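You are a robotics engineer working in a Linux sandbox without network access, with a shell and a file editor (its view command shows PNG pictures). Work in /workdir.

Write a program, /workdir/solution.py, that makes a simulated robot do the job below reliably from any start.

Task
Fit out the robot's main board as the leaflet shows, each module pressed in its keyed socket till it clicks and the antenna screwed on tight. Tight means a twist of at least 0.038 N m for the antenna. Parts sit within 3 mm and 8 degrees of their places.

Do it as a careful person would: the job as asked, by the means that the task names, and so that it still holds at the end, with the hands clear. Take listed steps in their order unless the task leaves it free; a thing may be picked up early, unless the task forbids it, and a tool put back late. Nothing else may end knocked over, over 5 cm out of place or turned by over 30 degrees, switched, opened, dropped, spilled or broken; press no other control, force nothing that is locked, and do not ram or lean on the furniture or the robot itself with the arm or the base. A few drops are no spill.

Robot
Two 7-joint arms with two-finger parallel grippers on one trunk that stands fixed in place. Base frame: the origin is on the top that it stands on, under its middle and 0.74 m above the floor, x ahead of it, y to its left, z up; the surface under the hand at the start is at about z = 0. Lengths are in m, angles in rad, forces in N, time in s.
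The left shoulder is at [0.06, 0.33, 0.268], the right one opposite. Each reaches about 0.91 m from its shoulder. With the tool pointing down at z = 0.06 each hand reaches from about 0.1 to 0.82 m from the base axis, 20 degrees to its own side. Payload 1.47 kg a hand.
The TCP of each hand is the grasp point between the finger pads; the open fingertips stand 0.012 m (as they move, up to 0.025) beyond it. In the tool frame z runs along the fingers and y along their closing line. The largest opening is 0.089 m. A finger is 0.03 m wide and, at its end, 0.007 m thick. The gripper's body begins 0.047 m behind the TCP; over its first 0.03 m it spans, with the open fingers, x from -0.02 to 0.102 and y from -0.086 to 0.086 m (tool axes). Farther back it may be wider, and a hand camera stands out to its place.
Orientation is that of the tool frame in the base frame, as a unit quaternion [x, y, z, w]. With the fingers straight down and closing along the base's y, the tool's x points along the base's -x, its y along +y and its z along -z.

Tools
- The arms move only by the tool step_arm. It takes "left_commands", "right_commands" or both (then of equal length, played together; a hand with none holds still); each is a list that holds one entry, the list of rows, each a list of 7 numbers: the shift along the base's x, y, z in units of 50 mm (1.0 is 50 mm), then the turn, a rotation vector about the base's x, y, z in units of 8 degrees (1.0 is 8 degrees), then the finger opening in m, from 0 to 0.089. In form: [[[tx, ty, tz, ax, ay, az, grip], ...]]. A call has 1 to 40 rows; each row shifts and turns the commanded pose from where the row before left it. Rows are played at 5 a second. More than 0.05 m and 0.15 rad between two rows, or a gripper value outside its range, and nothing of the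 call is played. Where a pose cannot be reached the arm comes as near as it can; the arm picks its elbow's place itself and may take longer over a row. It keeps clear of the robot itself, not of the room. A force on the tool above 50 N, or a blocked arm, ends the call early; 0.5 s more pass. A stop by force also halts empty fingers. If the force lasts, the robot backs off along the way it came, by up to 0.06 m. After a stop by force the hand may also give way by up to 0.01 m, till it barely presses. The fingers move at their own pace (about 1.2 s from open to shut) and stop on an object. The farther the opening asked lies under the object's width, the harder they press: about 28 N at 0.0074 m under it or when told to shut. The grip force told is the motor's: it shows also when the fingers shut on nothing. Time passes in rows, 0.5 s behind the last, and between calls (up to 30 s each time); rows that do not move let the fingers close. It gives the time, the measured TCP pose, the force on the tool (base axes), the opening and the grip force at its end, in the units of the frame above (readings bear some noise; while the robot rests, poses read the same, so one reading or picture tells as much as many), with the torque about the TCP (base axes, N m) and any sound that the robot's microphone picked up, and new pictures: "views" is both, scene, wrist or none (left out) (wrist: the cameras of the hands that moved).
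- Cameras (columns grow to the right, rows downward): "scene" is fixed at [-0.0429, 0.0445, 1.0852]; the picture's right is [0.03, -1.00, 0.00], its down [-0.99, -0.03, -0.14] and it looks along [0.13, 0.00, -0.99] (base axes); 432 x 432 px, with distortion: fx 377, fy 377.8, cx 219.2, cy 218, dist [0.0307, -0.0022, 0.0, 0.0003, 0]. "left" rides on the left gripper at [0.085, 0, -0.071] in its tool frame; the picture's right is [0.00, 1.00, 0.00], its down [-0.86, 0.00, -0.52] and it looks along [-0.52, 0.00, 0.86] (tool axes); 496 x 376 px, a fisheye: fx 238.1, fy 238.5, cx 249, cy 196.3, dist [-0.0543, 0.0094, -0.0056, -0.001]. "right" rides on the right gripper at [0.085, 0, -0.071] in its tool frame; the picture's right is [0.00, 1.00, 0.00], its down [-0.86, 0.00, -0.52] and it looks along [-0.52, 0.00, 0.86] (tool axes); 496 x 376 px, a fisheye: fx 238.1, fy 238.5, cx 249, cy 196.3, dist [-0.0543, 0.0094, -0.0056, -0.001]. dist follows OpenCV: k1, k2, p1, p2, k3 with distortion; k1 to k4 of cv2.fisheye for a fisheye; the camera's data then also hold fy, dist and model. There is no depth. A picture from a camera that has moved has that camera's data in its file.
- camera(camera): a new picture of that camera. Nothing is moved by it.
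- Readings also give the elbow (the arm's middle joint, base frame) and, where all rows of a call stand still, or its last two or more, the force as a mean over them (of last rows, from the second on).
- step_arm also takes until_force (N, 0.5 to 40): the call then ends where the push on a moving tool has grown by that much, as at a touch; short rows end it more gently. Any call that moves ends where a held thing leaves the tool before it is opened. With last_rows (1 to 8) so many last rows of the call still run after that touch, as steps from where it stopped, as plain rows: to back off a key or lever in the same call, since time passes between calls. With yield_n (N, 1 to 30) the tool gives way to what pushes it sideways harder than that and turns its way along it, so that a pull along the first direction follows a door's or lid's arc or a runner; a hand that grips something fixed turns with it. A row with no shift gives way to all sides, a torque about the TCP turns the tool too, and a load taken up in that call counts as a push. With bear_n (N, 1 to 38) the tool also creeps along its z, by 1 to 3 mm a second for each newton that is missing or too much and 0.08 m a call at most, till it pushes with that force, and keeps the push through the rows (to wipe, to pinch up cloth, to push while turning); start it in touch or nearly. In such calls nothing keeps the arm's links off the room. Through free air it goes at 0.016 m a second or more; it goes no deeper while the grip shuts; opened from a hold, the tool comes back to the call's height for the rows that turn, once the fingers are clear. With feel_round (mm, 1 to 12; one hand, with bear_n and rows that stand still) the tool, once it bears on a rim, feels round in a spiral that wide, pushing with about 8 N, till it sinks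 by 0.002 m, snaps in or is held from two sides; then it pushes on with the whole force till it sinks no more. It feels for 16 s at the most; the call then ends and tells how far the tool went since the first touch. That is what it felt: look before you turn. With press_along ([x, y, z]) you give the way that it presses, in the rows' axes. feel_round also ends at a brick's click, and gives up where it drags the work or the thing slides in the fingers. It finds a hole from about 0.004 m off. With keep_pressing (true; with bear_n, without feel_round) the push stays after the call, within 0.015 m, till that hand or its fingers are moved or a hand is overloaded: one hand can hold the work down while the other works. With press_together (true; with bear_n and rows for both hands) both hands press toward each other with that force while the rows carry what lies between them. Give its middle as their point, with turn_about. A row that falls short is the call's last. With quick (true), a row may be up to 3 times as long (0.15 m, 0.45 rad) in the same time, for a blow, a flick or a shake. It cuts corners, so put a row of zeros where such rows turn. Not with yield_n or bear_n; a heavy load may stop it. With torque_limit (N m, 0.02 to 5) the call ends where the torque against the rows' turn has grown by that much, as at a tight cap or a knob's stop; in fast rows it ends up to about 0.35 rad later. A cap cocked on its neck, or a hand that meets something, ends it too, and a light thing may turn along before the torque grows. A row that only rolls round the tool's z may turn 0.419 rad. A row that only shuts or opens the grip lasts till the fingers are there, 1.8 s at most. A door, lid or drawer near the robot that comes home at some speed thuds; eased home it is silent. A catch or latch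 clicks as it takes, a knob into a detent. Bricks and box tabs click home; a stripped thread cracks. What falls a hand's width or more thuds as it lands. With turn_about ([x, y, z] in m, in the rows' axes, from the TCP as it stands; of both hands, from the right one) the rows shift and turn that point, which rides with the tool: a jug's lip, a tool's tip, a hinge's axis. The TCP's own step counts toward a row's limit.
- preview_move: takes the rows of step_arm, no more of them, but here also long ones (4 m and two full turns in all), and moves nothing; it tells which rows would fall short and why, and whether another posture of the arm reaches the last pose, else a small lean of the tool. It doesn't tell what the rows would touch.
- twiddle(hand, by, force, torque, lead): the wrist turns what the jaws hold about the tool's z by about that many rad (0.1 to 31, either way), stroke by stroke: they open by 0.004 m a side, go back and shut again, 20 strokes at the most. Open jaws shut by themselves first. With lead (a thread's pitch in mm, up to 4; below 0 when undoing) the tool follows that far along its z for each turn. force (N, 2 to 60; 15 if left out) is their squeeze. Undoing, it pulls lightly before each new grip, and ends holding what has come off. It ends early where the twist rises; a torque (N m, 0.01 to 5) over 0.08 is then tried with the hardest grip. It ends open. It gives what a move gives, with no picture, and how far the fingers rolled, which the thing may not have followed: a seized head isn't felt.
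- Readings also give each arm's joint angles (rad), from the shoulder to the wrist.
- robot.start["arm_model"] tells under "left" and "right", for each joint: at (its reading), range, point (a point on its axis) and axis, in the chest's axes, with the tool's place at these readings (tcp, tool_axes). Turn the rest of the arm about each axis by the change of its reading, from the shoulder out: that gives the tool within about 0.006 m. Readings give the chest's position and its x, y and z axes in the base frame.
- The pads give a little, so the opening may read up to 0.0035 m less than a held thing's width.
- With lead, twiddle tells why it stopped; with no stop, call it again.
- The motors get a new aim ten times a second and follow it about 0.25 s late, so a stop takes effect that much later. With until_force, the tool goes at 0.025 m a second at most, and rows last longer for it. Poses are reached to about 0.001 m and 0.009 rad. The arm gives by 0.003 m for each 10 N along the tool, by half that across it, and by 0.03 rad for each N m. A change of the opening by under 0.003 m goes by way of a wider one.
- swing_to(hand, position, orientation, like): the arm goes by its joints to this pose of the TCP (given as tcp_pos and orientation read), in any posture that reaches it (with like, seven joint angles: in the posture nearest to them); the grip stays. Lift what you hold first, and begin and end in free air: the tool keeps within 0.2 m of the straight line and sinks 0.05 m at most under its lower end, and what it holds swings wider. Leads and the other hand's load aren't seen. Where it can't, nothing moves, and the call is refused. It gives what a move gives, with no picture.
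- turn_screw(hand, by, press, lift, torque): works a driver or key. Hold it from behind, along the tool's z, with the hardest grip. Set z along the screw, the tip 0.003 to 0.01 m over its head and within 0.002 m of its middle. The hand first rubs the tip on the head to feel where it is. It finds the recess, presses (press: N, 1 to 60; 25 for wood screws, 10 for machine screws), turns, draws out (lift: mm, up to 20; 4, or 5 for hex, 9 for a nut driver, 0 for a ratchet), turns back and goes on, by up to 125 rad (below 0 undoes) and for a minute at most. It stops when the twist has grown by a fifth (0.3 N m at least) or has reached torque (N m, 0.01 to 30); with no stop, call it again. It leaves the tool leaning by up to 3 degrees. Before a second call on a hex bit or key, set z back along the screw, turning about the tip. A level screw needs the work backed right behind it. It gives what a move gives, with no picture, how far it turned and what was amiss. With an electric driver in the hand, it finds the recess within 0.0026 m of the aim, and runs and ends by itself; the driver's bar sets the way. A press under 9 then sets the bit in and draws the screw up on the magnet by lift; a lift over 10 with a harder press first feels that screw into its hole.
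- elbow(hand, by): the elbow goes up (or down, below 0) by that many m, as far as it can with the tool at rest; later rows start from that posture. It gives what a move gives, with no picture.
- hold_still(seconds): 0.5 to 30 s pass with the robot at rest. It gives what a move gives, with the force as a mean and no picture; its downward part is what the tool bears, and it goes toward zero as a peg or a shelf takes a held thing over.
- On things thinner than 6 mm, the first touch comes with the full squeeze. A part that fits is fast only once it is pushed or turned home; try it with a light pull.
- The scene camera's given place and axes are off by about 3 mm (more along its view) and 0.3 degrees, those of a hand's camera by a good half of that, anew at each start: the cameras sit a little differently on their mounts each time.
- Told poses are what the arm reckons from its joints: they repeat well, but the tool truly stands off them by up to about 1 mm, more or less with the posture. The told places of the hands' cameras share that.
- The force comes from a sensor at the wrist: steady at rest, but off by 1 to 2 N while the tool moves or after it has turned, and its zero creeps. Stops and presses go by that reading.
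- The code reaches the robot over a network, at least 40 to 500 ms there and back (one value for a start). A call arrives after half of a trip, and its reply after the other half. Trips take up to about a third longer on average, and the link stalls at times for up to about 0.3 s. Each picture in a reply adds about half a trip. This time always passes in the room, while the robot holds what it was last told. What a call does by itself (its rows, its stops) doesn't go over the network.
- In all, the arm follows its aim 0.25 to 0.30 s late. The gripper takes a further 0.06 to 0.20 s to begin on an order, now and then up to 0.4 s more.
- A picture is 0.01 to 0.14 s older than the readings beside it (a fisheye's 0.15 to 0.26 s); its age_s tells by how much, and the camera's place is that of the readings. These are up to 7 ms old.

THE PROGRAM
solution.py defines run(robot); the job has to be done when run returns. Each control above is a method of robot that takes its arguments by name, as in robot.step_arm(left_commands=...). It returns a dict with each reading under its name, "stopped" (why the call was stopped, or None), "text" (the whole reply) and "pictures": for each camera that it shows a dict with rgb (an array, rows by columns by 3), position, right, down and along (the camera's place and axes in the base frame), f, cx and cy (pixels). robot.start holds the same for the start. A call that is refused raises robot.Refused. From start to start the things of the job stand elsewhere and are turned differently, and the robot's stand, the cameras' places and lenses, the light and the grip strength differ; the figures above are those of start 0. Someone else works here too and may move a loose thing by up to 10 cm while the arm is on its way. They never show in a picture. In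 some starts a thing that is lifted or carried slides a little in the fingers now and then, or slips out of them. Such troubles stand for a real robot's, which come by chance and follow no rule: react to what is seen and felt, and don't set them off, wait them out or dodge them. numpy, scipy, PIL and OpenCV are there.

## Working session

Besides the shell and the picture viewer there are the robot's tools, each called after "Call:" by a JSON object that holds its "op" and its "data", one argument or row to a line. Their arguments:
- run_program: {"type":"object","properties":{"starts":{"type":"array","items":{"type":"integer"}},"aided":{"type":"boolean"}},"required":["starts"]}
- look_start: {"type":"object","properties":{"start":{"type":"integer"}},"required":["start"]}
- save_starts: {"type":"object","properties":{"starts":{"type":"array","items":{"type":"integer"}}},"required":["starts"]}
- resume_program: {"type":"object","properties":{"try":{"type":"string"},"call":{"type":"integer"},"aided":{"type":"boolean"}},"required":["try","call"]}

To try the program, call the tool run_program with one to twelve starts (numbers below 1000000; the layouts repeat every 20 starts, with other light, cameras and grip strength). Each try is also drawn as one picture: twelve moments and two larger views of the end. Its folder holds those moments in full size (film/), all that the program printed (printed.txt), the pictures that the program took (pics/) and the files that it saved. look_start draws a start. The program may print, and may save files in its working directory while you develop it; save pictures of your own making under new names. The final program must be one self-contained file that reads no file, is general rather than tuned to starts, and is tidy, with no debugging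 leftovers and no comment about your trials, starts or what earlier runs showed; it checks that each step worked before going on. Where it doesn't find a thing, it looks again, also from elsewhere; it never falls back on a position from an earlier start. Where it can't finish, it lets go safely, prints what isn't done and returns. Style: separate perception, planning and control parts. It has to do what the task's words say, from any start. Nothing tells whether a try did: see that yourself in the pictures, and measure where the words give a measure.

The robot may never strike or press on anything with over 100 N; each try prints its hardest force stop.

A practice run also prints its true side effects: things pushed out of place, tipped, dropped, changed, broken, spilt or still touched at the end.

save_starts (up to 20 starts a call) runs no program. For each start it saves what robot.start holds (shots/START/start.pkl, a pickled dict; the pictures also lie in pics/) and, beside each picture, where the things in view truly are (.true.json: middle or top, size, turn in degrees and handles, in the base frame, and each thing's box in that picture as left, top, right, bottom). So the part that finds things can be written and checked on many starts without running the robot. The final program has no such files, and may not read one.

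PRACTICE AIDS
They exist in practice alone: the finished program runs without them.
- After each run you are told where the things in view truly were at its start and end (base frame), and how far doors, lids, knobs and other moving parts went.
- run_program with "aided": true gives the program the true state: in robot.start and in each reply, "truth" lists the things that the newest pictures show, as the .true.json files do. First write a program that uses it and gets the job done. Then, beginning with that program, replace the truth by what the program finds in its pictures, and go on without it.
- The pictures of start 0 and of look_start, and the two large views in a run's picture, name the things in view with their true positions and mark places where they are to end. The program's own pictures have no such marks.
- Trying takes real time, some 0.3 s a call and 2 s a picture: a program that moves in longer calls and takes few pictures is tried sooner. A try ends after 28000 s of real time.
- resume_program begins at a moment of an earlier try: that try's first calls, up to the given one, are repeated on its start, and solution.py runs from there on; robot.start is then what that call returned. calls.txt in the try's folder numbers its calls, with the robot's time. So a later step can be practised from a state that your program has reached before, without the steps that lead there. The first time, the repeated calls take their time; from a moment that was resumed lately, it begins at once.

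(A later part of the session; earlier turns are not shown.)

```bash
cd /workdir; for s in 225 220 229; do echo == $s; awk '/INJECT/{f=1} f' runs/048_start$s/trace.txt | grep -v "   \. \| go \|ROUND\|bare\|held firm\|spot" | cut -c1-220 | head -45; done
```

```text
== 225
 167  501.0 INJECT board [0.2158 0.0253 0.0001]
 170  506.4 SETBACK the capacitor has slipped out of the fingers
 181  539.0 examine capacitor q 4.7 lead 743 [False False] at 0.299 -0.449 0.024 tilt 0 TRUE-EST(-0.3 0.5 -0.6 tilt 0 yaw -0.2)
 181  539.0 PICK capacitor right moves 1 axis 0 tilt 0 opening 0.0366 tcp [ 0.2993 -0.4495  0.0501]
 184  549.7 sight capacitor False (mm -0.2 0.1 -0.3 deg 0.0 -0.0 -0.2) at 0.299 -0.449 0.023 tilt 0 TRUE-EST(-0.1 0.3 -0.3 tilt 0 yaw 0.1)
 185  553.6 sight capacitor False (mm 0.5 -0.2 0.1 deg 0.0 -0.0 -0.2) at 0.300 -0.450 0.023 tilt 0 TRUE-EST(-0.6 0.5 -0.4 tilt 0 yaw 0.3)
 187  557.9 sight_held capacitor q 4.2 at 0.299 -0.449 0.053 tilt 0 TRUE-EST(-0.3 0.1 -0.6 tilt 0 yaw 0.6)
 187  557.9 DROP capacitor seat 0 tilt 0 part tilt 0 [ 0.3434 -0.0258  0.0271]
 189  565.5 sight_held capacitor q 3.3 at 0.343 -0.026 0.079 tilt 1 TRUE-EST(-0.3 0.5 -0.0 tilt 0 yaw 1.5)
 191  572.2 pressed [ 0.3203 -0.6914 -0.0475] True F [-3.22, -1.95, 9.2] T [0.03, -0.01, -0.01]
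 193  576.0 sits capacitor q 3.4 area 2308 (mm -0.1 0.5 -0.0 deg 0.4 0.3 -0.6) at 0.344 -0.026 0.050 tilt 1 TRUE-EST(-0.4 0.0 0.0 tilt 0 yaw 1.7)
 198  590.2 examine capacitor q 5.5 lead 1434 [False False] at 0.113 0.117 0.012 tilt 93 TRUE-EST(-1.0 0.4 0.4 tilt 92 yaw -47.1)
 198  590.2 PICK capacitor right moves 2 axis 0 tilt 33 opening 0.0366 tcp [0.1203 0.1092 0.0313]
 200  603.2 sight capacitor False (mm -0.7 0.3 0.4 deg -0.0 -0.0 -0.2) at 0.112 0.117 0.012 tilt 93 TRUE-EST(-0.4 0.1 -0.0 tilt 92 yaw -46.9)
 201  607.3 sight capacitor False (mm 0.3 -0.3 0.5 deg -0.0 0.0 -0.1) at 0.113 0.117 0.013 tilt 93 TRUE-EST(-0.7 0.4 -0.5 tilt 92 yaw -46.8)
 203  611.9 sight_held capacitor q 3.6 at 0.113 0.117 0.049 tilt 93 TRUE-EST(-0.1 0.2 -1.8 tilt 90 yaw -43.1)
 203  611.9 DROP capacitor seat None tilt 60 part tilt 0 [ 0.52 -0.42 -0.  ]
 205  619.5 sight_held capacitor q 3.3 at 0.518 -0.418 0.070 tilt 1 TRUE-EST(0.1 0.5 -0.4 tilt 3 yaw 1.6)
 206  624.5 put down at height 0.6 F [-0.5, -0.2, 1.1] T [-0.02, -0.03, -0.04]
 208  628.3 after release at 0.520 -0.420 0.023 tilt 0 TRUE-EST(2.0 1.0 0.0 tilt 0 yaw 1.0)
 215  639.1 examine capacitor q 4.7 lead 982 [False False] at 0.523 -0.419 0.024 tilt 0 TRUE-EST(-0.6 -0.0 -0.7 tilt 0 yaw -2.1)
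 215  639.1 PICK capacitor right moves 1 axis 0 tilt 0 opening 0.0366 tcp [ 0.5226 -0.419   0.0503]
 217  644.8 sight capacitor False (mm -0.2 0.4 -0.7 deg -0.0 -0.0 -0.3) at 0.522 -0.419 0.023 tilt 0 TRUE-EST(-0.4 -0.5 -0.0 tilt 0 yaw -1.8)
 218  648.5 sight capacitor False (mm 0.3 -0.1 0.2 deg 0.0 0.0 -0.5) at 0.523 -0.419 0.023 tilt 0 TRUE-EST(-0.7 -0.4 -0.2 tilt 0 yaw -1.3)
 220  652.8 sight_held capacitor q 4.1 at 0.523 -0.418 0.052 tilt 0 TRUE-EST(-0.3 0.4 0.1 tilt 0 yaw -0.4)
 220  652.8 DROP capacitor seat 1 tilt 0 part tilt 0 [ 0.3433 -0.0738  0.0271]
 222  658.1 sight_held capacitor q 3.3 at 0.342 -0.074 0.080 tilt 0 TRUE-EST(-0.5 0.1 0.3 tilt 0 yaw 0.9)
 224  666.0 pressed [ 0.0722  1.0468 -0.0721] True F [0.17, -1.54, 6.89] T [0.04, 0.01, 0.0]
 226  669.8 sits capacitor q 3.7 area 2296 (mm -0.8 -0.7 -0.3 deg 0.2 0.4 -0.7) at 0.344 -0.074 0.049 tilt 0 TRUE-EST(-0.2 0.0 0.5 tilt 0 yaw 1.7)
 230  678.0 examine driver card q 3.8 lead 4211 [False False] at 0.276 0.076 0.020 tilt 0 TRUE-EST(-0.9 1.4 1.2 tilt 0 yaw -0.1)
 230  678.0 PICK driver card right moves 1 axis 0 tilt 0 opening 0.0252 tcp [0.2759 0.0758 0.0427]
 235  690.2 sight driver card False (mm 0.0 0.8 0.0 deg -0.3 0.0 -0.1) at 0.276 0.076 0.020 tilt 0 TRUE-EST(-0.9 0.6 1.2 tilt 0 yaw -0.0)
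 236  694.3 sight driver card False (mm 0.1 -0.2 -0.0 deg 0.3 -0.0 -0.0) at 0.276 0.076 0.020 tilt 0 TRUE-EST(-1.0 0.8 1.2 tilt 0 yaw 0.0)
 238  698.9 sight_held driver card q 3.3 at 0.276 0.077 0.050 tilt 0 TRUE-EST(-0.9 0.3 1.1 tilt 1 yaw -0.1)
 240  708.1 INJECT channel [ 0.3217 -0.1668 -0.    ]
 243  713.7 SETBACK the driver card has slipped out of the fingers
 253  744.4 examine driver card q 3.5 lead 3935 [False False] at 0.091 -0.004 0.020 tilt 0 TRUE-EST(-0.2 0.5 1.2 tilt 0 yaw -0.2)
 253  744.4 PICK driver card left moves 1 axis 0 tilt 25 opening 0.0252 tcp [ 0.1036 -0.0156  0.0438]
 260  771.8 sight driver card False (mm -0.3 -0.0 0.4 deg 0.0 0.0 -0.2) at 0.091 -0.004 0.020 tilt 0 TRUE-EST(0.1 0.6 0.8 tilt 0 yaw -0.0)
 261  775.6 sight driver card False (mm -0.0 0.4 0.9 deg -0.0 -0.0 -0.0) at 0.091 -0.003 0.021 tilt 0 TRUE-EST(0.1 0.2 -0.1 tilt 0 yaw -0.0)
 263  780.1 sight_held driver card q 2.3 at 0.100 -0.012 0.050 tilt 0 TRUE-EST(0.6 -0.1 0.0 tilt 1 yaw 0.0)
 263  780.1 DROP driver card seat 2 tilt 25 part tilt 0 [ 0.3043 -0.1138  0.027 ]
 265  788.2 sight_held driver card q 2.2 at 0.305 -0.114 0.082 tilt 0 TRUE-EST(0.3 -0.3 -0.5 tilt 0 yaw 0.1)
 267  798.0 pressed [0.255  0.7556 1.159 ] True F [-1.28, 2.32, 9.43] T [0.01, 0.1, 0.03]
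 269  801.6 sits driver card q 1.6 area 1499 (mm 1.5 -0.8 0.2 deg 0.5 -0.4 0.8) at 0.306 -0.114 0.048 tilt 1 TRUE-EST(-1.9 -0.3 0.1 tilt 3 yaw 0.2)
== 220
 181  500.4 INJECT board [ 0.2198 -0.0392  0.0009]
 184  505.5 SETBACK the fuse has slipped out of the fingers
 201  549.8 examine fuse q 3.8 lead 4333 [False False] at 0.149 -0.130 0.005 tilt 90 TRUE-EST(0.6 0.8 -0.5 tilt 90 yaw -179.0)
 201  549.8 PICK fuse left moves 3 axis 0 tilt 50 opening 0.043 tcp [ 0.1669 -0.1295  0.0296]
 203  558.6 sight fuse False (mm -0.2 0.3 0.0 deg -0.0 0.0 0.4) at 0.149 -0.130 0.005 tilt 90 TRUE-EST(0.8 0.6 -0.5 tilt 90 yaw -179.4)
 204  561.7 sight fuse False (mm -0.1 -0.1 0.0 deg 0.0 0.0 -0.1) at 0.149 -0.130 0.005 tilt 90 TRUE-EST(1.0 0.7 -0.6 tilt 90 yaw -179.4)
 206  565.3 sight_held fuse q 5.3 at 0.149 -0.129 0.024 tilt 90 TRUE-EST(0.8 0.4 -0.3 tilt 90 yaw -179.1)
 206  565.3 DROP fuse seat None tilt 40 part tilt 180 [0.34   0.48   0.0281]
 208  572.7 sight_held fuse q 1.4 at 0.340 0.481 0.047 tilt 180 TRUE-EST(-1.3 2.4 -0.6 tilt 177 yaw 155.9)
 209  576.7 put down at height 0.7 F [0.6, -0.3, 0.5] T [0.02, 0.04, 0.03]
 211  580.0 after release at 0.340 0.480 0.014 tilt 180 TRUE-EST(-1.0 4.0 -0.1 tilt 180 yaw 0.0)
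 216  589.5 examine fuse q 4.4 lead 3052 [False False] at 0.340 0.483 0.015 tilt 180 TRUE-EST(-1.0 1.5 -0.6 tilt 180 yaw 12.3)
 216  589.5 PICK fuse left moves 2 axis 1 tilt 45 opening 0.022 tcp [0.3187 0.4819 0.033 ]
 219  610.0 sight fuse False (mm 0.1 -0.1 0.0 deg 0.0 -0.0 -0.8) at 0.340 0.482 0.015 tilt 180 TRUE-EST(-1.1 1.6 -0.7 tilt 180 yaw 90.0)
 220  613.5 sight fuse False (mm 0.0 0.1 -0.1 deg -0.0 -0.0 -0.4) at 0.340 0.483 0.015 tilt 180 TRUE-EST(-1.1 1.4 -0.6 tilt 180 yaw 44.1)
 222  617.2 sight_held fuse q 1.7 at 0.340 0.482 0.047 tilt 180 TRUE-EST(-2.1 1.7 -1.5 tilt 180 yaw 23.2)
 222  617.2 DROP fuse seat None tilt 45 part tilt 90 [0.34   0.4941 0.0145]
 225  628.2 sight_held fuse q 3.6 at 0.340 0.480 0.044 tilt 90 TRUE-EST(-0.6 1.4 -1.6 tilt 90 yaw -11.2)
 226  631.4 put down at height 1.0 F [0.2, 0.0, 0.3] T [-0.06, 0.05, -0.03]
 228  634.7 after release at 0.340 0.480 0.015 tilt 90 TRUE-EST(-1.0 1.0 0.5 tilt 90 yaw 0.0)
 232  641.0 examine fuse q 4.5 lead 2107 [False False] at 0.339 0.480 0.015 tilt 90 TRUE-EST(-0.4 1.2 -0.1 tilt 90 yaw 1.0)
 232  641.0 PICK fuse right moves 1 axis 1 tilt 60 opening 0.022 tcp [0.3389 0.4539 0.0307]
 237  656.8 sight fuse False (mm -0.8 -0.0 -0.3 deg 0.0 -0.0 -0.1) at 0.339 0.480 0.015 tilt 90 TRUE-EST(0.4 1.3 0.2 tilt 90 yaw 1.2)
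 238  660.1 sight fuse False (mm -0.0 -0.0 -0.0 deg 0.0 -0.0 -0.1) at 0.339 0.480 0.015 tilt 90 TRUE-EST(0.4 1.3 0.2 tilt 90 yaw 1.3)
 240  663.7 sight_held fuse q 2.4 at 0.338 0.480 0.048 tilt 90 TRUE-EST(0.6 1.4 -0.7 tilt 90 yaw -87.3)
 240  663.7 DROP fuse seat 1 tilt 30 part tilt 0 [0.2202 0.0353 0.0279]
 243  674.3 sight_held fuse q -0.4 at 0.220 0.035 0.066 tilt 0 TRUE-EST(0.8 -5.3 -3.3 tilt 3 yaw 0.3)
 245  693.5 pressed [ 0.5181 -1.2383  4.3778] False F [-0.41, 1.38, 9.26] T [-0.04, -0.01, 0.0]
 245  693.5 pressed [ 0.5181 -1.2383  4.3778] False F [-0.41, 1.38, 9.26] T [-0.04, -0.01, 0.0]
 246  695.3 sight_held fuse q -0.3 at 0.219 0.038 0.070 tilt 8 TRUE-EST(1.5 -6.1 -1.3 tilt 15 yaw -0.1)
 249  718.0 pressed [-5.9607 -1.2606  3.1952] False F [-0.1, 0.3, 0.4] T [0.03, -0.01, 0.01]
 249  718.0 pressed [-5.9607 -1.2606  3.1952] False F [-0.1, 0.3, 0.4] T [0.03, -0.01, 0.01]
 250  719.8 sight_held fuse q -0.1 at 0.219 0.043 0.070 tilt 3 TRUE-EST(1.4 -6.1 -0.7 tilt 12 yaw 0.1)
 253  741.6 pressed [-6.6738 -0.3824  2.5467] False F [-2.5, 0.7, 0.9] T [0.02, 0.07, -0.04]
 254  744.0 pressed [-6.761   0.2984  2.7521] False F [-2.3, 0.0, 1.0] T [0.03, 0.11, -0.09]
 256  749.2 sight_held fuse q -0.3 at 0.223 0.044 0.068 tilt 0 TRUE-EST(0.3 -6.6 -0.2 tilt 13 yaw -1.3)
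 256  749.2 DROP fuse seat None tilt 60 part tilt 90 [ 0.52   -0.2859  0.0145]
 261  756.5 sight_held fuse q 2.8 at 0.519 -0.299 0.046 tilt 90 TRUE-EST(0.4 -0.7 -6.1 tilt 78 yaw -4.2)
 262  759.1 put down at height 7.5 F [0.0, -0.2, 1.1] T [0.01, -0.01, 0.0]
 263  760.5 put down at height 7.4 F [0.0, -0.5, 0.6] T [0.06, 0.01, 0.02]
 264  761.9 put down at height 7.4 F [0.1, -0.1, 0.8] T [0.03, 0.0, 0.02]
 266  765.2 after release at 0.520 -0.300 0.015 tilt 90 TRUE-EST(-1.0 -4.0 0.5 tilt 90 yaw 3.0)
 275  778.1 examine fuse q 4.3 lead 2814 [False False] at 0.519 -0.303 0.014 tilt 90 TRUE-EST(0.4 -0.9 1.1 tilt 90 yaw -1.0)
 275  778.1 PICK fuse right moves 1 axis 1 tilt 60 opening 0.022 tcp [ 0.5204 -0.3279  0.0288]
 277  785.0 sight fuse False (mm 0.0 -0.1 -0.1 deg -0.0 0.0 -0.1) at 0.519 -0.303 0.014 tilt 90 TRUE-EST(0.3 -0.8 1.2 tilt 90 yaw -1.0)
== 229
  91  210.0 INJECT board [0.2964 0.0243 0.0009]
  94  214.6 SETBACK the relay has slipped out of the fingers
 110  245.2 examine relay q 4.9 lead 430 [False False] at 0.232 -0.150 0.009 tilt 89 TRUE-EST(-0.6 -1.1 0.4 tilt 90 yaw -0.6)
 114  252.8 examine antenna q 3.3 lead 10706 [False False] at 0.303 -0.248 0.038 tilt 0 TRUE-EST(-0.8 -0.5 0.4 tilt 0 yaw -25.3)
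 114  252.8 PICK relay left moves 1 axis 0 tilt 59 opening 0.031 tcp [ 0.2486 -0.1331  0.0323]
 120  271.2 sight relay False (mm -0.9 -1.0 0.5 deg -0.0 -0.0 0.1) at 0.231 -0.151 0.009 tilt 89 TRUE-EST(0.3 -0.1 -0.0 tilt 90 yaw -0.7)
 121  274.1 sight relay False (mm -0.3 -0.1 0.3 deg -0.0 -0.0 -0.0) at 0.230 -0.151 0.009 tilt 89 TRUE-EST(0.6 0.0 -0.3 tilt 90 yaw -0.7)
 123  277.5 sight_held relay q 4.3 at 0.230 -0.151 0.029 tilt 89 TRUE-EST(1.2 0.4 -0.5 tilt 90 yaw -0.5)
 123  277.5 DROP relay seat 0 tilt 30 part tilt 0 [0.2711 0.0141 0.0279]
 125  283.2 sight_held relay q 4.0 at 0.271 0.015 0.068 tilt 0 TRUE-EST(0.6 0.1 -0.7 tilt 1 yaw -1.2)
 127  290.1 pressed [0.5707 1.0624 0.1163] True F [-1.46, 1.53, 8.47] T [0.02, 0.01, 0.0]
 129  293.1 sits relay q 5.3 area 1642 (mm -0.1 -0.6 -0.1 deg -0.1 -0.5 -0.1) at 0.272 0.014 0.041 tilt 1 TRUE-EST(0.4 0.2 -0.4 tilt 2 yaw 1.1)
 137  306.1 examine fuse q 4.7 lead 3286 [False False] at 0.089 0.190 0.014 tilt 0 TRUE-EST(1.5 -0.6 -0.2 tilt 0 yaw -2.2)
 137  306.1 PICK fuse left moves 1 axis 1 tilt 25 opening 0.022 tcp [0.0875 0.1857 0.0408]
 140  316.8 sight fuse False (mm 0.2 -0.2 0.1 deg 0.0 0.0 -0.1) at 0.090 0.189 0.014 tilt 0 TRUE-EST(1.3 -0.5 -0.3 tilt 0 yaw -2.1)
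 141  320.0 sight fuse False (mm -0.0 0.1 0.2 deg 0.0 0.0 -0.1) at 0.090 0.190 0.014 tilt 0 TRUE-EST(1.3 -0.6 -0.5 tilt 0 yaw -2.0)
 143  323.5 sight_held fuse q 3.8 at 0.090 0.189 0.039 tilt 0 TRUE-EST(0.3 0.5 -1.1 tilt 1 yaw -0.3)
 143  323.5 DROP fuse seat 0 tilt 25 part tilt 0 [0.2691 0.0501 0.0279]
 145  327.0 sight_held fuse q 3.5 at 0.269 0.050 0.066 tilt 0 TRUE-EST(0.7 -0.2 -0.4 tilt 1 yaw -0.8)
 147  338.4 pressed [-0.42   -0.0671 -1.0608] True F [-1.06, 1.3, 8.02] T [0.0, 0.03, 0.0]
 149  341.6 sits fuse q 3.0 area 565 (mm -0.8 -0.7 -0.7 deg 0.5 -0.6 0.4) at 0.268 0.049 0.041 tilt 1 TRUE-EST(1.5 1.1 -1.0 tilt 2 yaw -0.3)
 153  348.8 examine fuse q 4.8 lead 2018 [False False] at 0.460 0.205 0.014 tilt 0 TRUE-EST(1.2 1.1 0.2 tilt 0 yaw 0.4)
 153  348.8 PICK fuse left moves 1 axis 1 tilt 0 opening 0.022 tcp [0.4598 0.2049 0.0374]
 155  353.9 sight fuse False (mm 0.3 0.3 -0.4 deg -0.0 -0.0 -0.2) at 0.460 0.205 0.013 tilt 0 TRUE-EST(0.9 0.8 0.6 tilt 0 yaw 0.6)
 156  356.9 sight fuse False (mm -0.2 -0.0 0.2 deg 0.0 0.0 -0.0) at 0.460 0.205 0.014 tilt 0 TRUE-EST(1.1 0.8 0.4 tilt 0 yaw 0.6)
 158  360.1 sight_held fuse q 3.6 at 0.460 0.206 0.037 tilt 0 TRUE-EST(1.9 1.5 0.1 tilt 0 yaw -0.6)
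 158  360.1 DROP fuse seat 1 tilt 0 part tilt 0 [0.2691 0.0861 0.0279]
 160  362.9 sight_held fuse q 0.8 at 0.269 0.086 0.065 tilt 0 TRUE-EST(1.0 0.8 -0.1 tilt 0 yaw 0.2)
 162  375.6 pressed [ 1.0232 -0.2907 -1.4196] True F [-0.13, 0.68, 8.12] T [-0.09, 0.03, -0.01]
 164  378.4 sits fuse q 1.8 area 855 (mm -0.5 -0.0 -0.6 deg -0.9 0.2 -0.1) at 0.269 0.086 0.041 tilt 1 TRUE-EST(0.9 0.0 -1.1 tilt 2 yaw 0.0)
 168  385.2 examine capacitor q 4.3 lead 2317 [False False] at 0.182 0.034 0.024 tilt 0 TRUE-EST(0.6 0.3 -1.0 tilt 0 yaw -0.2)
 168  385.2 PICK capacitor left moves 1 axis 0 tilt 0 opening 0.0366 tcp [0.1824 0.0337 0.0506]
 170  390.4 sight capacitor False (mm -0.1 -0.1 -0.0 deg -0.0 0.0 -0.1) at 0.182 0.034 0.024 tilt 0 TRUE-EST(0.7 0.5 -1.0 tilt 0 yaw -0.1)
 171  393.8 sight capacitor False (mm 0.0 -0.0 -0.0 deg 0.0 -0.0 -0.1) at 0.182 0.034 0.024 tilt 0 TRUE-EST(0.7 0.5 -1.0 tilt 0 yaw 0.0)
 173  397.5 sight_held capacitor q 3.6 at 0.182 0.033 0.053 tilt 0 TRUE-EST(0.6 1.0 -1.1 tilt 0 yaw 0.3)
 173  397.5 DROP capacitor seat 0 tilt 0 part tilt 0 [0.3931 0.0741 0.0279]
 175  401.4 sight_held capacitor q 3.4 at 0.393 0.075 0.080 tilt 0 TRUE-EST(1.3 0.9 -0.8 tilt 0 yaw 0.6)
 177  408.4 pressed [-0.1424 -0.5974 -0.4151] True F [-2.23, 2.7, 8.5] T [0.05, 0.04, 0.02]
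 179  411.4 sits capacitor q 3.5 area 2232 (mm -0.3 0.1 -0.0 deg 0.4 0.8 -0.5) at 0.393 0.074 0.051 tilt 1 TRUE-EST(0.9 0.2 -0.7 tilt 0 yaw 1.5)
 183  420.6 examine capacitor q 4.7 lead 1227 [False False] at 0.163 -0.107 0.023 tilt 0 TRUE-EST(1.0 -0.0 -0.4 tilt 0 yaw -0.3)
 183  420.6 PICK capacitor left moves 1 axis 0 tilt 0 opening 0.0366 tcp [ 0.163 -0.107  0.05 ]
 185  428.2 sight capacitor False (mm -0.1 -0.2 0.1 deg -0.0 0.0 -0.3) at 0.163 -0.107 0.024 tilt 0 TRUE-EST(1.2 0.2 -0.6 tilt 0 yaw 0.0)
 186  431.4 sight capacitor False (mm -0.0 -0.1 0.2 deg 0.0 -0.0 -0.3) at 0.163 -0.107 0.024 tilt 0 TRUE-EST(1.2 0.3 -0.7 tilt 0 yaw 0.3)
 188  435.0 sight_held capacitor q 3.7 at 0.163 -0.107 0.053 tilt 0 TRUE-EST(1.2 0.5 -0.6 tilt 0 yaw 0.8)
 188  435.0 DROP capacitor seat 1 tilt 0 part tilt 0 [0.3931 0.0261 0.0279]
```

```bash
cd /workdir; for s in 225 220 229; do echo == $s; awk '/(PICK|examine) antenna/{n++} /radio/{r=1} r && n' runs/048_start$s/trace.txt | awk '/sits radio/{f=1} f' | grep -v "   \. \| go \|ROUND\|bare\|held firm\|spot\| sight " | cut -c1-170 | head -50; done
```

```text
== 225
== 220
== 229
 286  713.0 sits radio module q 1.7 area 1771 (mm 1.3 0.2 -1.4 deg -0.5 0.7 0.1) at 0.342 0.050 0.059 tilt 1 TRUE-EST(0.2 -0.1 0.6 tilt 2 yaw -0.1)
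 286  713.0 PICK antenna left moves 1 axis 0 tilt 0 opening 0.027 tcp [ 0.3029 -0.2485  0.0401]
 291  738.7 sight_held antenna q 3.7 at 0.303 -0.248 0.096 tilt 0 TRUE-EST(-0.9 -1.1 0.4 tilt 0 yaw -25.2)
 293  747.7 INJECT channel [0.3146 0.1692 0.0008]
 296  752.2 SETBACK the antenna has slipped out of the fingers
 308  773.0 examine antenna q 4.6 lead 19673 [False False] at 0.380 0.166 0.007 tilt 91 TRUE-EST(1.4 -0.2 -0.7 tilt 91 yaw 176.8)
 308  773.0 PICK antenna left moves 2 axis 0 tilt 41 opening 0.0138 tcp [0.3921 0.1712 0.0304]
 314  788.8 sight_held antenna q 2.1 at 0.379 0.166 0.027 tilt 91 TRUE-EST(1.7 0.7 -1.3 tilt 92 yaw 175.9)
 314  788.8 DROP antenna seat None tilt 50 part tilt 0 [ 0.46  0.46 -0.  ]
 316  795.6 sight_held antenna q 1.5 at 0.459 0.459 0.078 tilt 0 TRUE-EST(0.6 0.5 -0.6 tilt 1 yaw -109.2)
 317  799.9 put down at height 0.4 F [0.1, 0.0, 0.6] T [-0.04, 0.0, 0.01]
 319  803.3 after release at 0.460 0.460 0.028 tilt 0 TRUE-EST(-0.0 2.0 0.5 tilt 0 yaw -109.0)
 323  809.2 examine antenna q 2.6 lead 7152 [False False] at 0.459 0.460 0.027 tilt 0 TRUE-EST(1.0 1.6 1.3 tilt 0 yaw 13.6)
 323  809.2 PICK antenna left moves 1 axis 0 tilt 0 opening 0.027 tcp [0.459  0.4604 0.028 ]
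 328  823.2 sight_held antenna q 3.7 at 0.459 0.461 0.086 tilt 0 TRUE-EST(1.4 1.0 -0.1 tilt 0 yaw 13.8)
 330  826.0 INJECT channel [0.3153 0.1785 0.0008]
 333  830.7 SETBACK the antenna has slipped out of the fingers
 344  848.0 examine antenna q 4.4 lead 19371 [False False] at 0.273 0.172 0.008 tilt 88 TRUE-EST(0.0 0.6 -1.0 tilt 88 yaw -176.7)
 344  848.0 PICK antenna right moves 3 axis 0 tilt 18 opening 0.0178 tcp [0.2659 0.1771 0.0346]
 354  889.8 sight_held antenna q 3.3 at 0.274 0.173 0.028 tilt 88 TRUE-EST(-0.7 -0.1 -0.3 tilt 88 yaw -176.6)
 354  889.8 SETBACK there is nowhere to bring the antenna
 357  895.4 SETBACK there is nowhere to bring the antenna
 364  902.5 examine antenna q 4.0 lead 18407 [False False] at 0.275 0.173 0.007 tilt 89 TRUE-EST(-1.5 -0.3 -0.3 tilt 88 yaw -175.9)
 364  902.5 PUSH antenna right from [0.3177 0.1681 0.0268] tilt 0 stroke [-0.105 -0.     0.   ] shift [-0.095 -0.     0.   ]
 374  945.3 examine antenna q 4.0 lead 20977 [False False] at 0.228 0.181 0.005 tilt 93 TRUE-EST(-0.8 -0.4 0.6 tilt 92 yaw -179.4)
 374  945.3 PICK antenna right moves 3 axis 0 tilt 2 opening 0.027 tcp [0.2277 0.1662 0.0281]
 379  964.3 sight_held antenna q 3.4 at 0.228 0.182 0.025 tilt 93 TRUE-EST(-1.2 -0.7 1.0 tilt 92 yaw -178.2)
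 379  964.3 DROP antenna seat None tilt 2 part tilt 93 [ 0.48   -0.3125  0.007 ]
 381  973.6 sight_held antenna q 3.3 at 0.481 -0.341 0.026 tilt 93 TRUE-EST(0.4 -0.4 1.1 tilt 92 yaw -178.5)
 382  976.9 put down at height -0.6 F [-0.3, -0.2, 0.6] T [0.03, -0.05, 0.01]
 384  979.7 after release at 0.480 -0.340 0.006 tilt 93 TRUE-EST(-0.0 -0.0 0.4 tilt 92 yaw -179.0)
 388  985.8 examine antenna q 3.5 lead 16126 [False False] at 0.480 -0.340 0.006 tilt 93 TRUE-EST(-0.2 0.3 0.4 tilt 92 yaw -178.7)
 388  985.8 PICK antenna right moves 2 axis 0 tilt 33 opening 0.0228 tcp [ 0.4802 -0.3557  0.0305]
 394  998.4 sight_held antenna q 1.9 at 0.480 -0.339 0.025 tilt 93 TRUE-EST(-0.8 -0.6 1.2 tilt 91 yaw -178.0)
 394  998.4 DROP antenna seat None tilt 60 part tilt 0 [ 0.48 -0.34 -0.  ]
 396 1003.2 sight_held antenna q 1.4 at 0.480 -0.342 0.067 tilt 0 TRUE-EST(-0.1 0.7 5.5 tilt 1 yaw 134.0)
 396 1003.2 SETBACK the antenna has slid in the fingers
 396 1003.2 DROP antenna seat None tilt 60 part tilt 0 [ 0.48 -0.36 -0.  ]
 398 1005.3 sight_held antenna q 1.3 at 0.480 -0.360 0.067 tilt 0 TRUE-EST(-0.8 1.8 5.6 tilt 1 yaw 134.0)
 399 1011.1 put down at height -5.7 F [0.0, -0.1, 0.6] T [0.0, 0.0, 0.01]
 401 1014.4 after release at 0.480 -0.360 0.028 tilt 0 TRUE-EST(-1.0 -0.0 0.5 tilt 0 yaw 134.0)
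 405 1019.9 examine antenna q 1.3 lead 3709 [False False] at 0.479 -0.360 0.027 tilt 0 TRUE-EST(-0.4 0.1 1.5 tilt 0 yaw 41.0)
 407 1021.8 examine antenna q 1.2 lead 3300 [False False] at 0.479 -0.360 0.027 tilt 0 TRUE-EST(-0.1 0.1 1.5 tilt 0 yaw 41.6)
 894 2001.6 examine antenna q 1.6 lead 6377 [False False] at 0.363 0.062 0.035 tilt 98 TRUE-EST(17.7 104.9 -8.9 tilt 92 yaw 93.3)
 896 2007.0 examine antenna q 1.7 lead 6471 [False False] at 0.363 0.061 0.033 tilt 92 TRUE-EST(17.6 105.6 -7.3 tilt 92 yaw 92.0)
 999 2215.8 examine antenna q 1.7 lead 4206 [False False] at 0.365 0.049 0.037 tilt 95 TRUE-EST(16.3 117.6 -11.0 tilt 92 yaw -76.8)
1001 2220.1 examine antenna q 1.7 lead 6589 [False False] at 0.365 0.050 0.036 tilt 101 TRUE-EST(16.4 116.8 -9.6 tilt 92 yaw -75.0)
```

```bash
cd /workdir; grep -n "GOOD_FIT" src/*.py; ls runs/048_start229 | head -30; ls runs/048_start229/pics | grep -E "^(40[0-9]|41[0-5])" | head -30; for s in 225 220; do echo == $s; grep -n "antenna" runs/048_start$s/trace.txt | grep -v "   \. \| go \|ROUND\|bare\|held firm\|spot\| sight " | cut -c1-170 | head -36; done
```

```text
src/34_finding.py:8:GOOD_FIT = 2.2
src/34_finding.py:167:        if fit and fit.quality > GOOD_FIT:
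src/78_scout.py:103:            if fit.quality < GOOD_FIT or any(gone):
src/78_scout.py:135:                    if fit.quality > GOOD_FIT + 0.5:
calls.txt
ck_0000.pkl
ck_0015.pkl
ck_0032.pkl
ck_0041.pkl
ck_0047.pkl
ck_0053.pkl
ck_0059.pkl
ck_0071.pkl
ck_0077.pkl
ck_0089.pkl
ck_0094.pkl
ck_0106.pkl
ck_0110.pkl
ck_0114.pkl
ck_0123.pkl
ck_0129.pkl
ck_0143.pkl
ck_0149.pkl
ck_0158.pkl
ck_0164.pkl
ck_0173.pkl
ck_0179.pkl
ck_0188.pkl
ck_0194.pkl
ck_0203.pkl
ck_0209.pkl
ck_0222.pkl
ck_0231.pkl
ck_0242.pkl
400_right.json
400_right.png
403_right.json
403_right.png
406_right.json
406_right.png
411_right.json
411_right.png
413_right.json
413_right.png
== 225
50:     antenna at 0.252 -0.348 0.038 tilt 0 TRUE-EST(0.4 -0.6 -0.1 tilt 0 yaw 0.1) 
674: 376 1138.6 examine antenna q 3.3 lead 7867 [False False] at 0.252 -0.349 0.037 tilt 1 TRUE-EST(-0.5 0.1 0.7 tilt 0 yaw -167.5)
675: 376 1138.6 PICK antenna right moves 1 axis 0 tilt 15 opening 0.027 tcp [ 0.2511 -0.3488  0.0423]
684: 381 1157.0 sight_held antenna q 2.3 at 0.252 -0.349 0.096 tilt 0 TRUE-EST(0.4 0.6 1.0 tilt 0 yaw -167.0)
692: 386 1168.5 SETBACK the antenna has slipped out of the fingers
707: 397 1188.2 examine antenna q 3.7 lead 15039 [False False] at 0.480 -0.141 0.007 tilt 93 TRUE-EST(-1.4 0.1 -0.5 tilt 91 yaw -2.6)
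708: 397 1188.2 SETBACK there is no way to take hold of the antenna
714: 401 1222.8 examine antenna q 3.8 lead 16528 [False False] at 0.480 -0.141 0.006 tilt 93 TRUE-EST(-1.4 -0.0 0.0 tilt 91 yaw -2.2)
716: 401 1222.8 SETBACK there is no way to take hold of the antenna
722: 405 1259.5 examine antenna q 3.8 lead 15431 [False False] at 0.480 -0.141 0.006 tilt 93 TRUE-EST(-1.2 -0.4 -0.3 tilt 91 yaw -2.6)
724: 405 1259.5 SETBACK there is no way to take hold of the antenna
730: 409 1297.3 examine antenna q 3.8 lead 16298 [False False] at 0.480 -0.141 0.006 tilt 93 TRUE-EST(-1.1 0.1 -0.0 tilt 91 yaw -2.5)
732: 409 1297.3 SETBACK there is no way to take hold of the antenna
738: 413 1334.0 examine antenna q 3.8 lead 15574 [False False] at 0.481 -0.141 0.006 tilt 93 TRUE-EST(-1.5 -0.3 -0.3 tilt 91 yaw -2.5)
740: 413 1334.0 SETBACK there is no way to take hold of the antenna
747: 417 1371.8 examine antenna q 3.6 lead 15718 [False False] at 0.481 -0.141 0.007 tilt 93 TRUE-EST(-1.6 -0.3 -0.6 tilt 91 yaw -3.1)
749: 417 1371.8 SETBACK there is no way to take hold of the antenna
755: 421 1408.7 examine antenna q 3.8 lead 15303 [False False] at 0.480 -0.141 0.006 tilt 93 TRUE-EST(-1.3 -0.3 -0.3 tilt 91 yaw -2.6)
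757: 421 1408.7 SETBACK there is no way to take hold of the antenna
763: 425 1446.5 examine antenna q 3.8 lead 16243 [False False] at 0.480 -0.141 0.006 tilt 93 TRUE-EST(-1.3 -0.3 -0.1 tilt 91 yaw -2.6)
765: 425 1446.5 SETBACK there is no way to take hold of the antenna
771: 429 1483.2 examine antenna q 3.8 lead 15364 [False False] at 0.480 -0.141 0.006 tilt 93 TRUE-EST(-1.4 -0.2 -0.5 tilt 91 yaw -2.7)
773: 429 1483.2 SETBACK there is no way to take hold of the antenna
779: 433 1520.9 examine antenna q 3.8 lead 16396 [False False] at 0.480 -0.140 0.006 tilt 93 TRUE-EST(-1.1 -0.7 -0.3 tilt 91 yaw -2.5)
781: 433 1520.9 SETBACK there is no way to take hold of the antenna
787: 437 1557.6 examine antenna q 3.8 lead 15207 [False False] at 0.480 -0.141 0.006 tilt 93 TRUE-EST(-1.2 -0.1 -0.4 tilt 91 yaw -2.5)
789: 437 1557.6 SETBACK there is no way to take hold of the antenna
795: 441 1595.4 examine antenna q 3.8 lead 16585 [False False] at 0.481 -0.141 0.006 tilt 93 TRUE-EST(-1.6 -0.1 0.1 tilt 91 yaw -2.1)
797: 441 1595.4 SETBACK there is no way to take hold of the antenna
803: 445 1632.2 examine antenna q 3.8 lead 15552 [False False] at 0.480 -0.141 0.006 tilt 93 TRUE-EST(-1.2 -0.3 -0.4 tilt 91 yaw -2.8)
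805: 445 1632.2 SETBACK there is no way to take hold of the antenna
811: 449 1669.9 examine antenna q 3.8 lead 16318 [False False] at 0.480 -0.141 0.006 tilt 93 TRUE-EST(-1.3 -0.1 -0.2 tilt 91 yaw -2.4)
813: 449 1669.9 SETBACK there is no way to take hold of the antenna
819: 453 1706.6 examine antenna q 3.9 lead 15766 [False False] at 0.481 -0.141 0.006 tilt 93 TRUE-EST(-1.9 0.2 -0.4 tilt 91 yaw -1.7)
821: 453 1706.6 SETBACK there is no way to take hold of the antenna
828: 457 1741.1 examine antenna q 3.7 lead 16365 [False False] at 0.480 -0.141 0.006 tilt 93 TRUE-EST(-1.3 -0.3 -0.1 tilt 91 yaw -2.4)
== 220
91:     antenna at 0.250 -0.300 0.039 tilt 0 TRUE-EST(1.8 0.6 -0.6 tilt 0 yaw 0.1) 
1058: 562 1517.5 examine antenna q 2.7 lead 6645 [False False] at 0.252 -0.301 0.039 tilt 1 TRUE-EST(0.4 2.5 -0.6 tilt 0 yaw -56.2)
1059: 562 1517.5 PICK antenna left moves 1 axis 0 tilt 6 opening 0.027 tcp [ 0.2516 -0.3014  0.0413]
1068: 567 1532.8 sight_held antenna q 2.9 at 0.251 -0.301 0.098 tilt 1 TRUE-EST(1.0 3.0 0.2 tilt 0 yaw -56.5)
1072: 571 1550.2 SETBACK the antenna has slipped out of the fingers
1089: 583 1571.5 examine antenna q 4.0 lead 16798 [False False] at 0.438 0.171 0.007 tilt 93 TRUE-EST(-1.1 2.3 -0.6 tilt 91 yaw -8.5)
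1090: 583 1571.5 PUSH antenna right from [0.4213 0.2168 0.0286] tilt 20 stroke [-0.0004 -0.123   0.    ] shift [-0.0003 -0.085   0.    ]
1111: 599 1642.2 examine antenna q -5.7 lead -19356 [True True] at 0.441 0.079 0.005 tilt 93 TRUE-EST(-0.2 81.3 1.4 tilt 92 yaw -127.2)
1116: 601 1645.6 examine antenna q -5.7 lead -19100 [True True] at 0.441 0.079 0.005 tilt 93 TRUE-EST(-0.1 81.2 1.4 tilt 92 yaw -127.0)
1166: 624 1688.8 examine antenna q 3.9 lead 15747 [False False] at 0.441 0.160 0.006 tilt 93 TRUE-EST(-0.1 -0.0 0.0 tilt 92 yaw -5.0)
1167: 624 1688.8 SETBACK there is no way to take hold of the antenna
1173: 628 1726.0 examine antenna q 3.9 lead 16660 [False False] at 0.441 0.160 0.005 tilt 93 TRUE-EST(0.0 0.0 0.7 tilt 92 yaw -5.9)
1175: 628 1726.0 SETBACK there is no way to take hold of the antenna
1181: 632 1763.7 examine antenna q 3.9 lead 17018 [False False] at 0.441 0.160 0.006 tilt 93 TRUE-EST(0.1 0.1 0.2 tilt 92 yaw -5.9)
1183: 632 1763.7 SETBACK there is no way to take hold of the antenna
1189: 636 1801.5 examine antenna q 3.9 lead 16829 [False False] at 0.441 0.160 0.006 tilt 93 TRUE-EST(0.2 0.2 0.5 tilt 92 yaw -5.6)
1191: 636 1801.5 SETBACK there is no way to take hold of the antenna
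1197: 640 1836.3 examine antenna q 4.0 lead 17065 [False False] at 0.441 0.160 0.006 tilt 93 TRUE-EST(0.2 0.1 0.3 tilt 92 yaw -5.7)
1199: 640 1836.3 SETBACK there is no way to take hold of the antenna
1205: 644 1868.6 examine antenna q 3.9 lead 16933 [False False] at 0.441 0.160 0.005 tilt 93 TRUE-EST(0.0 0.1 0.6 tilt 92 yaw -5.7)
1207: 644 1868.6 SETBACK there is no way to take hold of the antenna
1213: 648 1900.9 examine antenna q 3.9 lead 16749 [False False] at 0.441 0.160 0.005 tilt 93 TRUE-EST(-0.1 -0.1 0.5 tilt 92 yaw -5.9)
1215: 648 1900.9 SETBACK there is no way to take hold of the antenna
1221: 652 1937.9 examine antenna q 4.0 lead 17449 [False False] at 0.441 0.160 0.005 tilt 93 TRUE-EST(-0.0 0.1 0.8 tilt 92 yaw -5.8)
1223: 652 1937.9 SETBACK there is no way to take hold of the antenna
1229: 656 1973.6 examine antenna q 3.8 lead 16655 [False False] at 0.441 0.160 0.006 tilt 93 TRUE-EST(0.1 0.1 0.2 tilt 92 yaw -5.7)
1231: 656 1973.6 SETBACK there is no way to take hold of the antenna
1237: 660 2011.4 examine antenna q 3.9 lead 17034 [False False] at 0.441 0.160 0.006 tilt 93 TRUE-EST(-0.0 -0.1 0.4 tilt 92 yaw -5.9)
1239: 660 2011.4 SETBACK there is no way to take hold of the antenna
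1245: 664 2049.2 examine antenna q 3.9 lead 16793 [False False] at 0.441 0.160 0.006 tilt 93 TRUE-EST(-0.2 0.2 0.3 tilt 92 yaw -5.8)
1247: 664 2049.2 SETBACK there is no way to take hold of the antenna
1253: 668 2086.7 examine antenna q 3.9 lead 17166 [False False] at 0.441 0.160 0.006 tilt 93 TRUE-EST(0.0 0.2 0.4 tilt 92 yaw -5.8)
1255: 668 2086.7 SETBACK there is no way to take hold of the antenna
1262: 672 2124.5 examine antenna q 3.8 lead 16768 [False False] at 0.441 0.160 0.005 tilt 93 TRUE-EST(0.1 0.1 0.6 tilt 92 yaw -5.8)
1264: 672 2124.5 SETBACK there is no way to take hold of the antenna
1270: 676 2162.2 examine antenna q 3.9 lead 17045 [False False] at 0.441 0.160 0.006 tilt 93 TRUE-EST(-0.0 -0.1 0.3 tilt 92 yaw -5.8)
```

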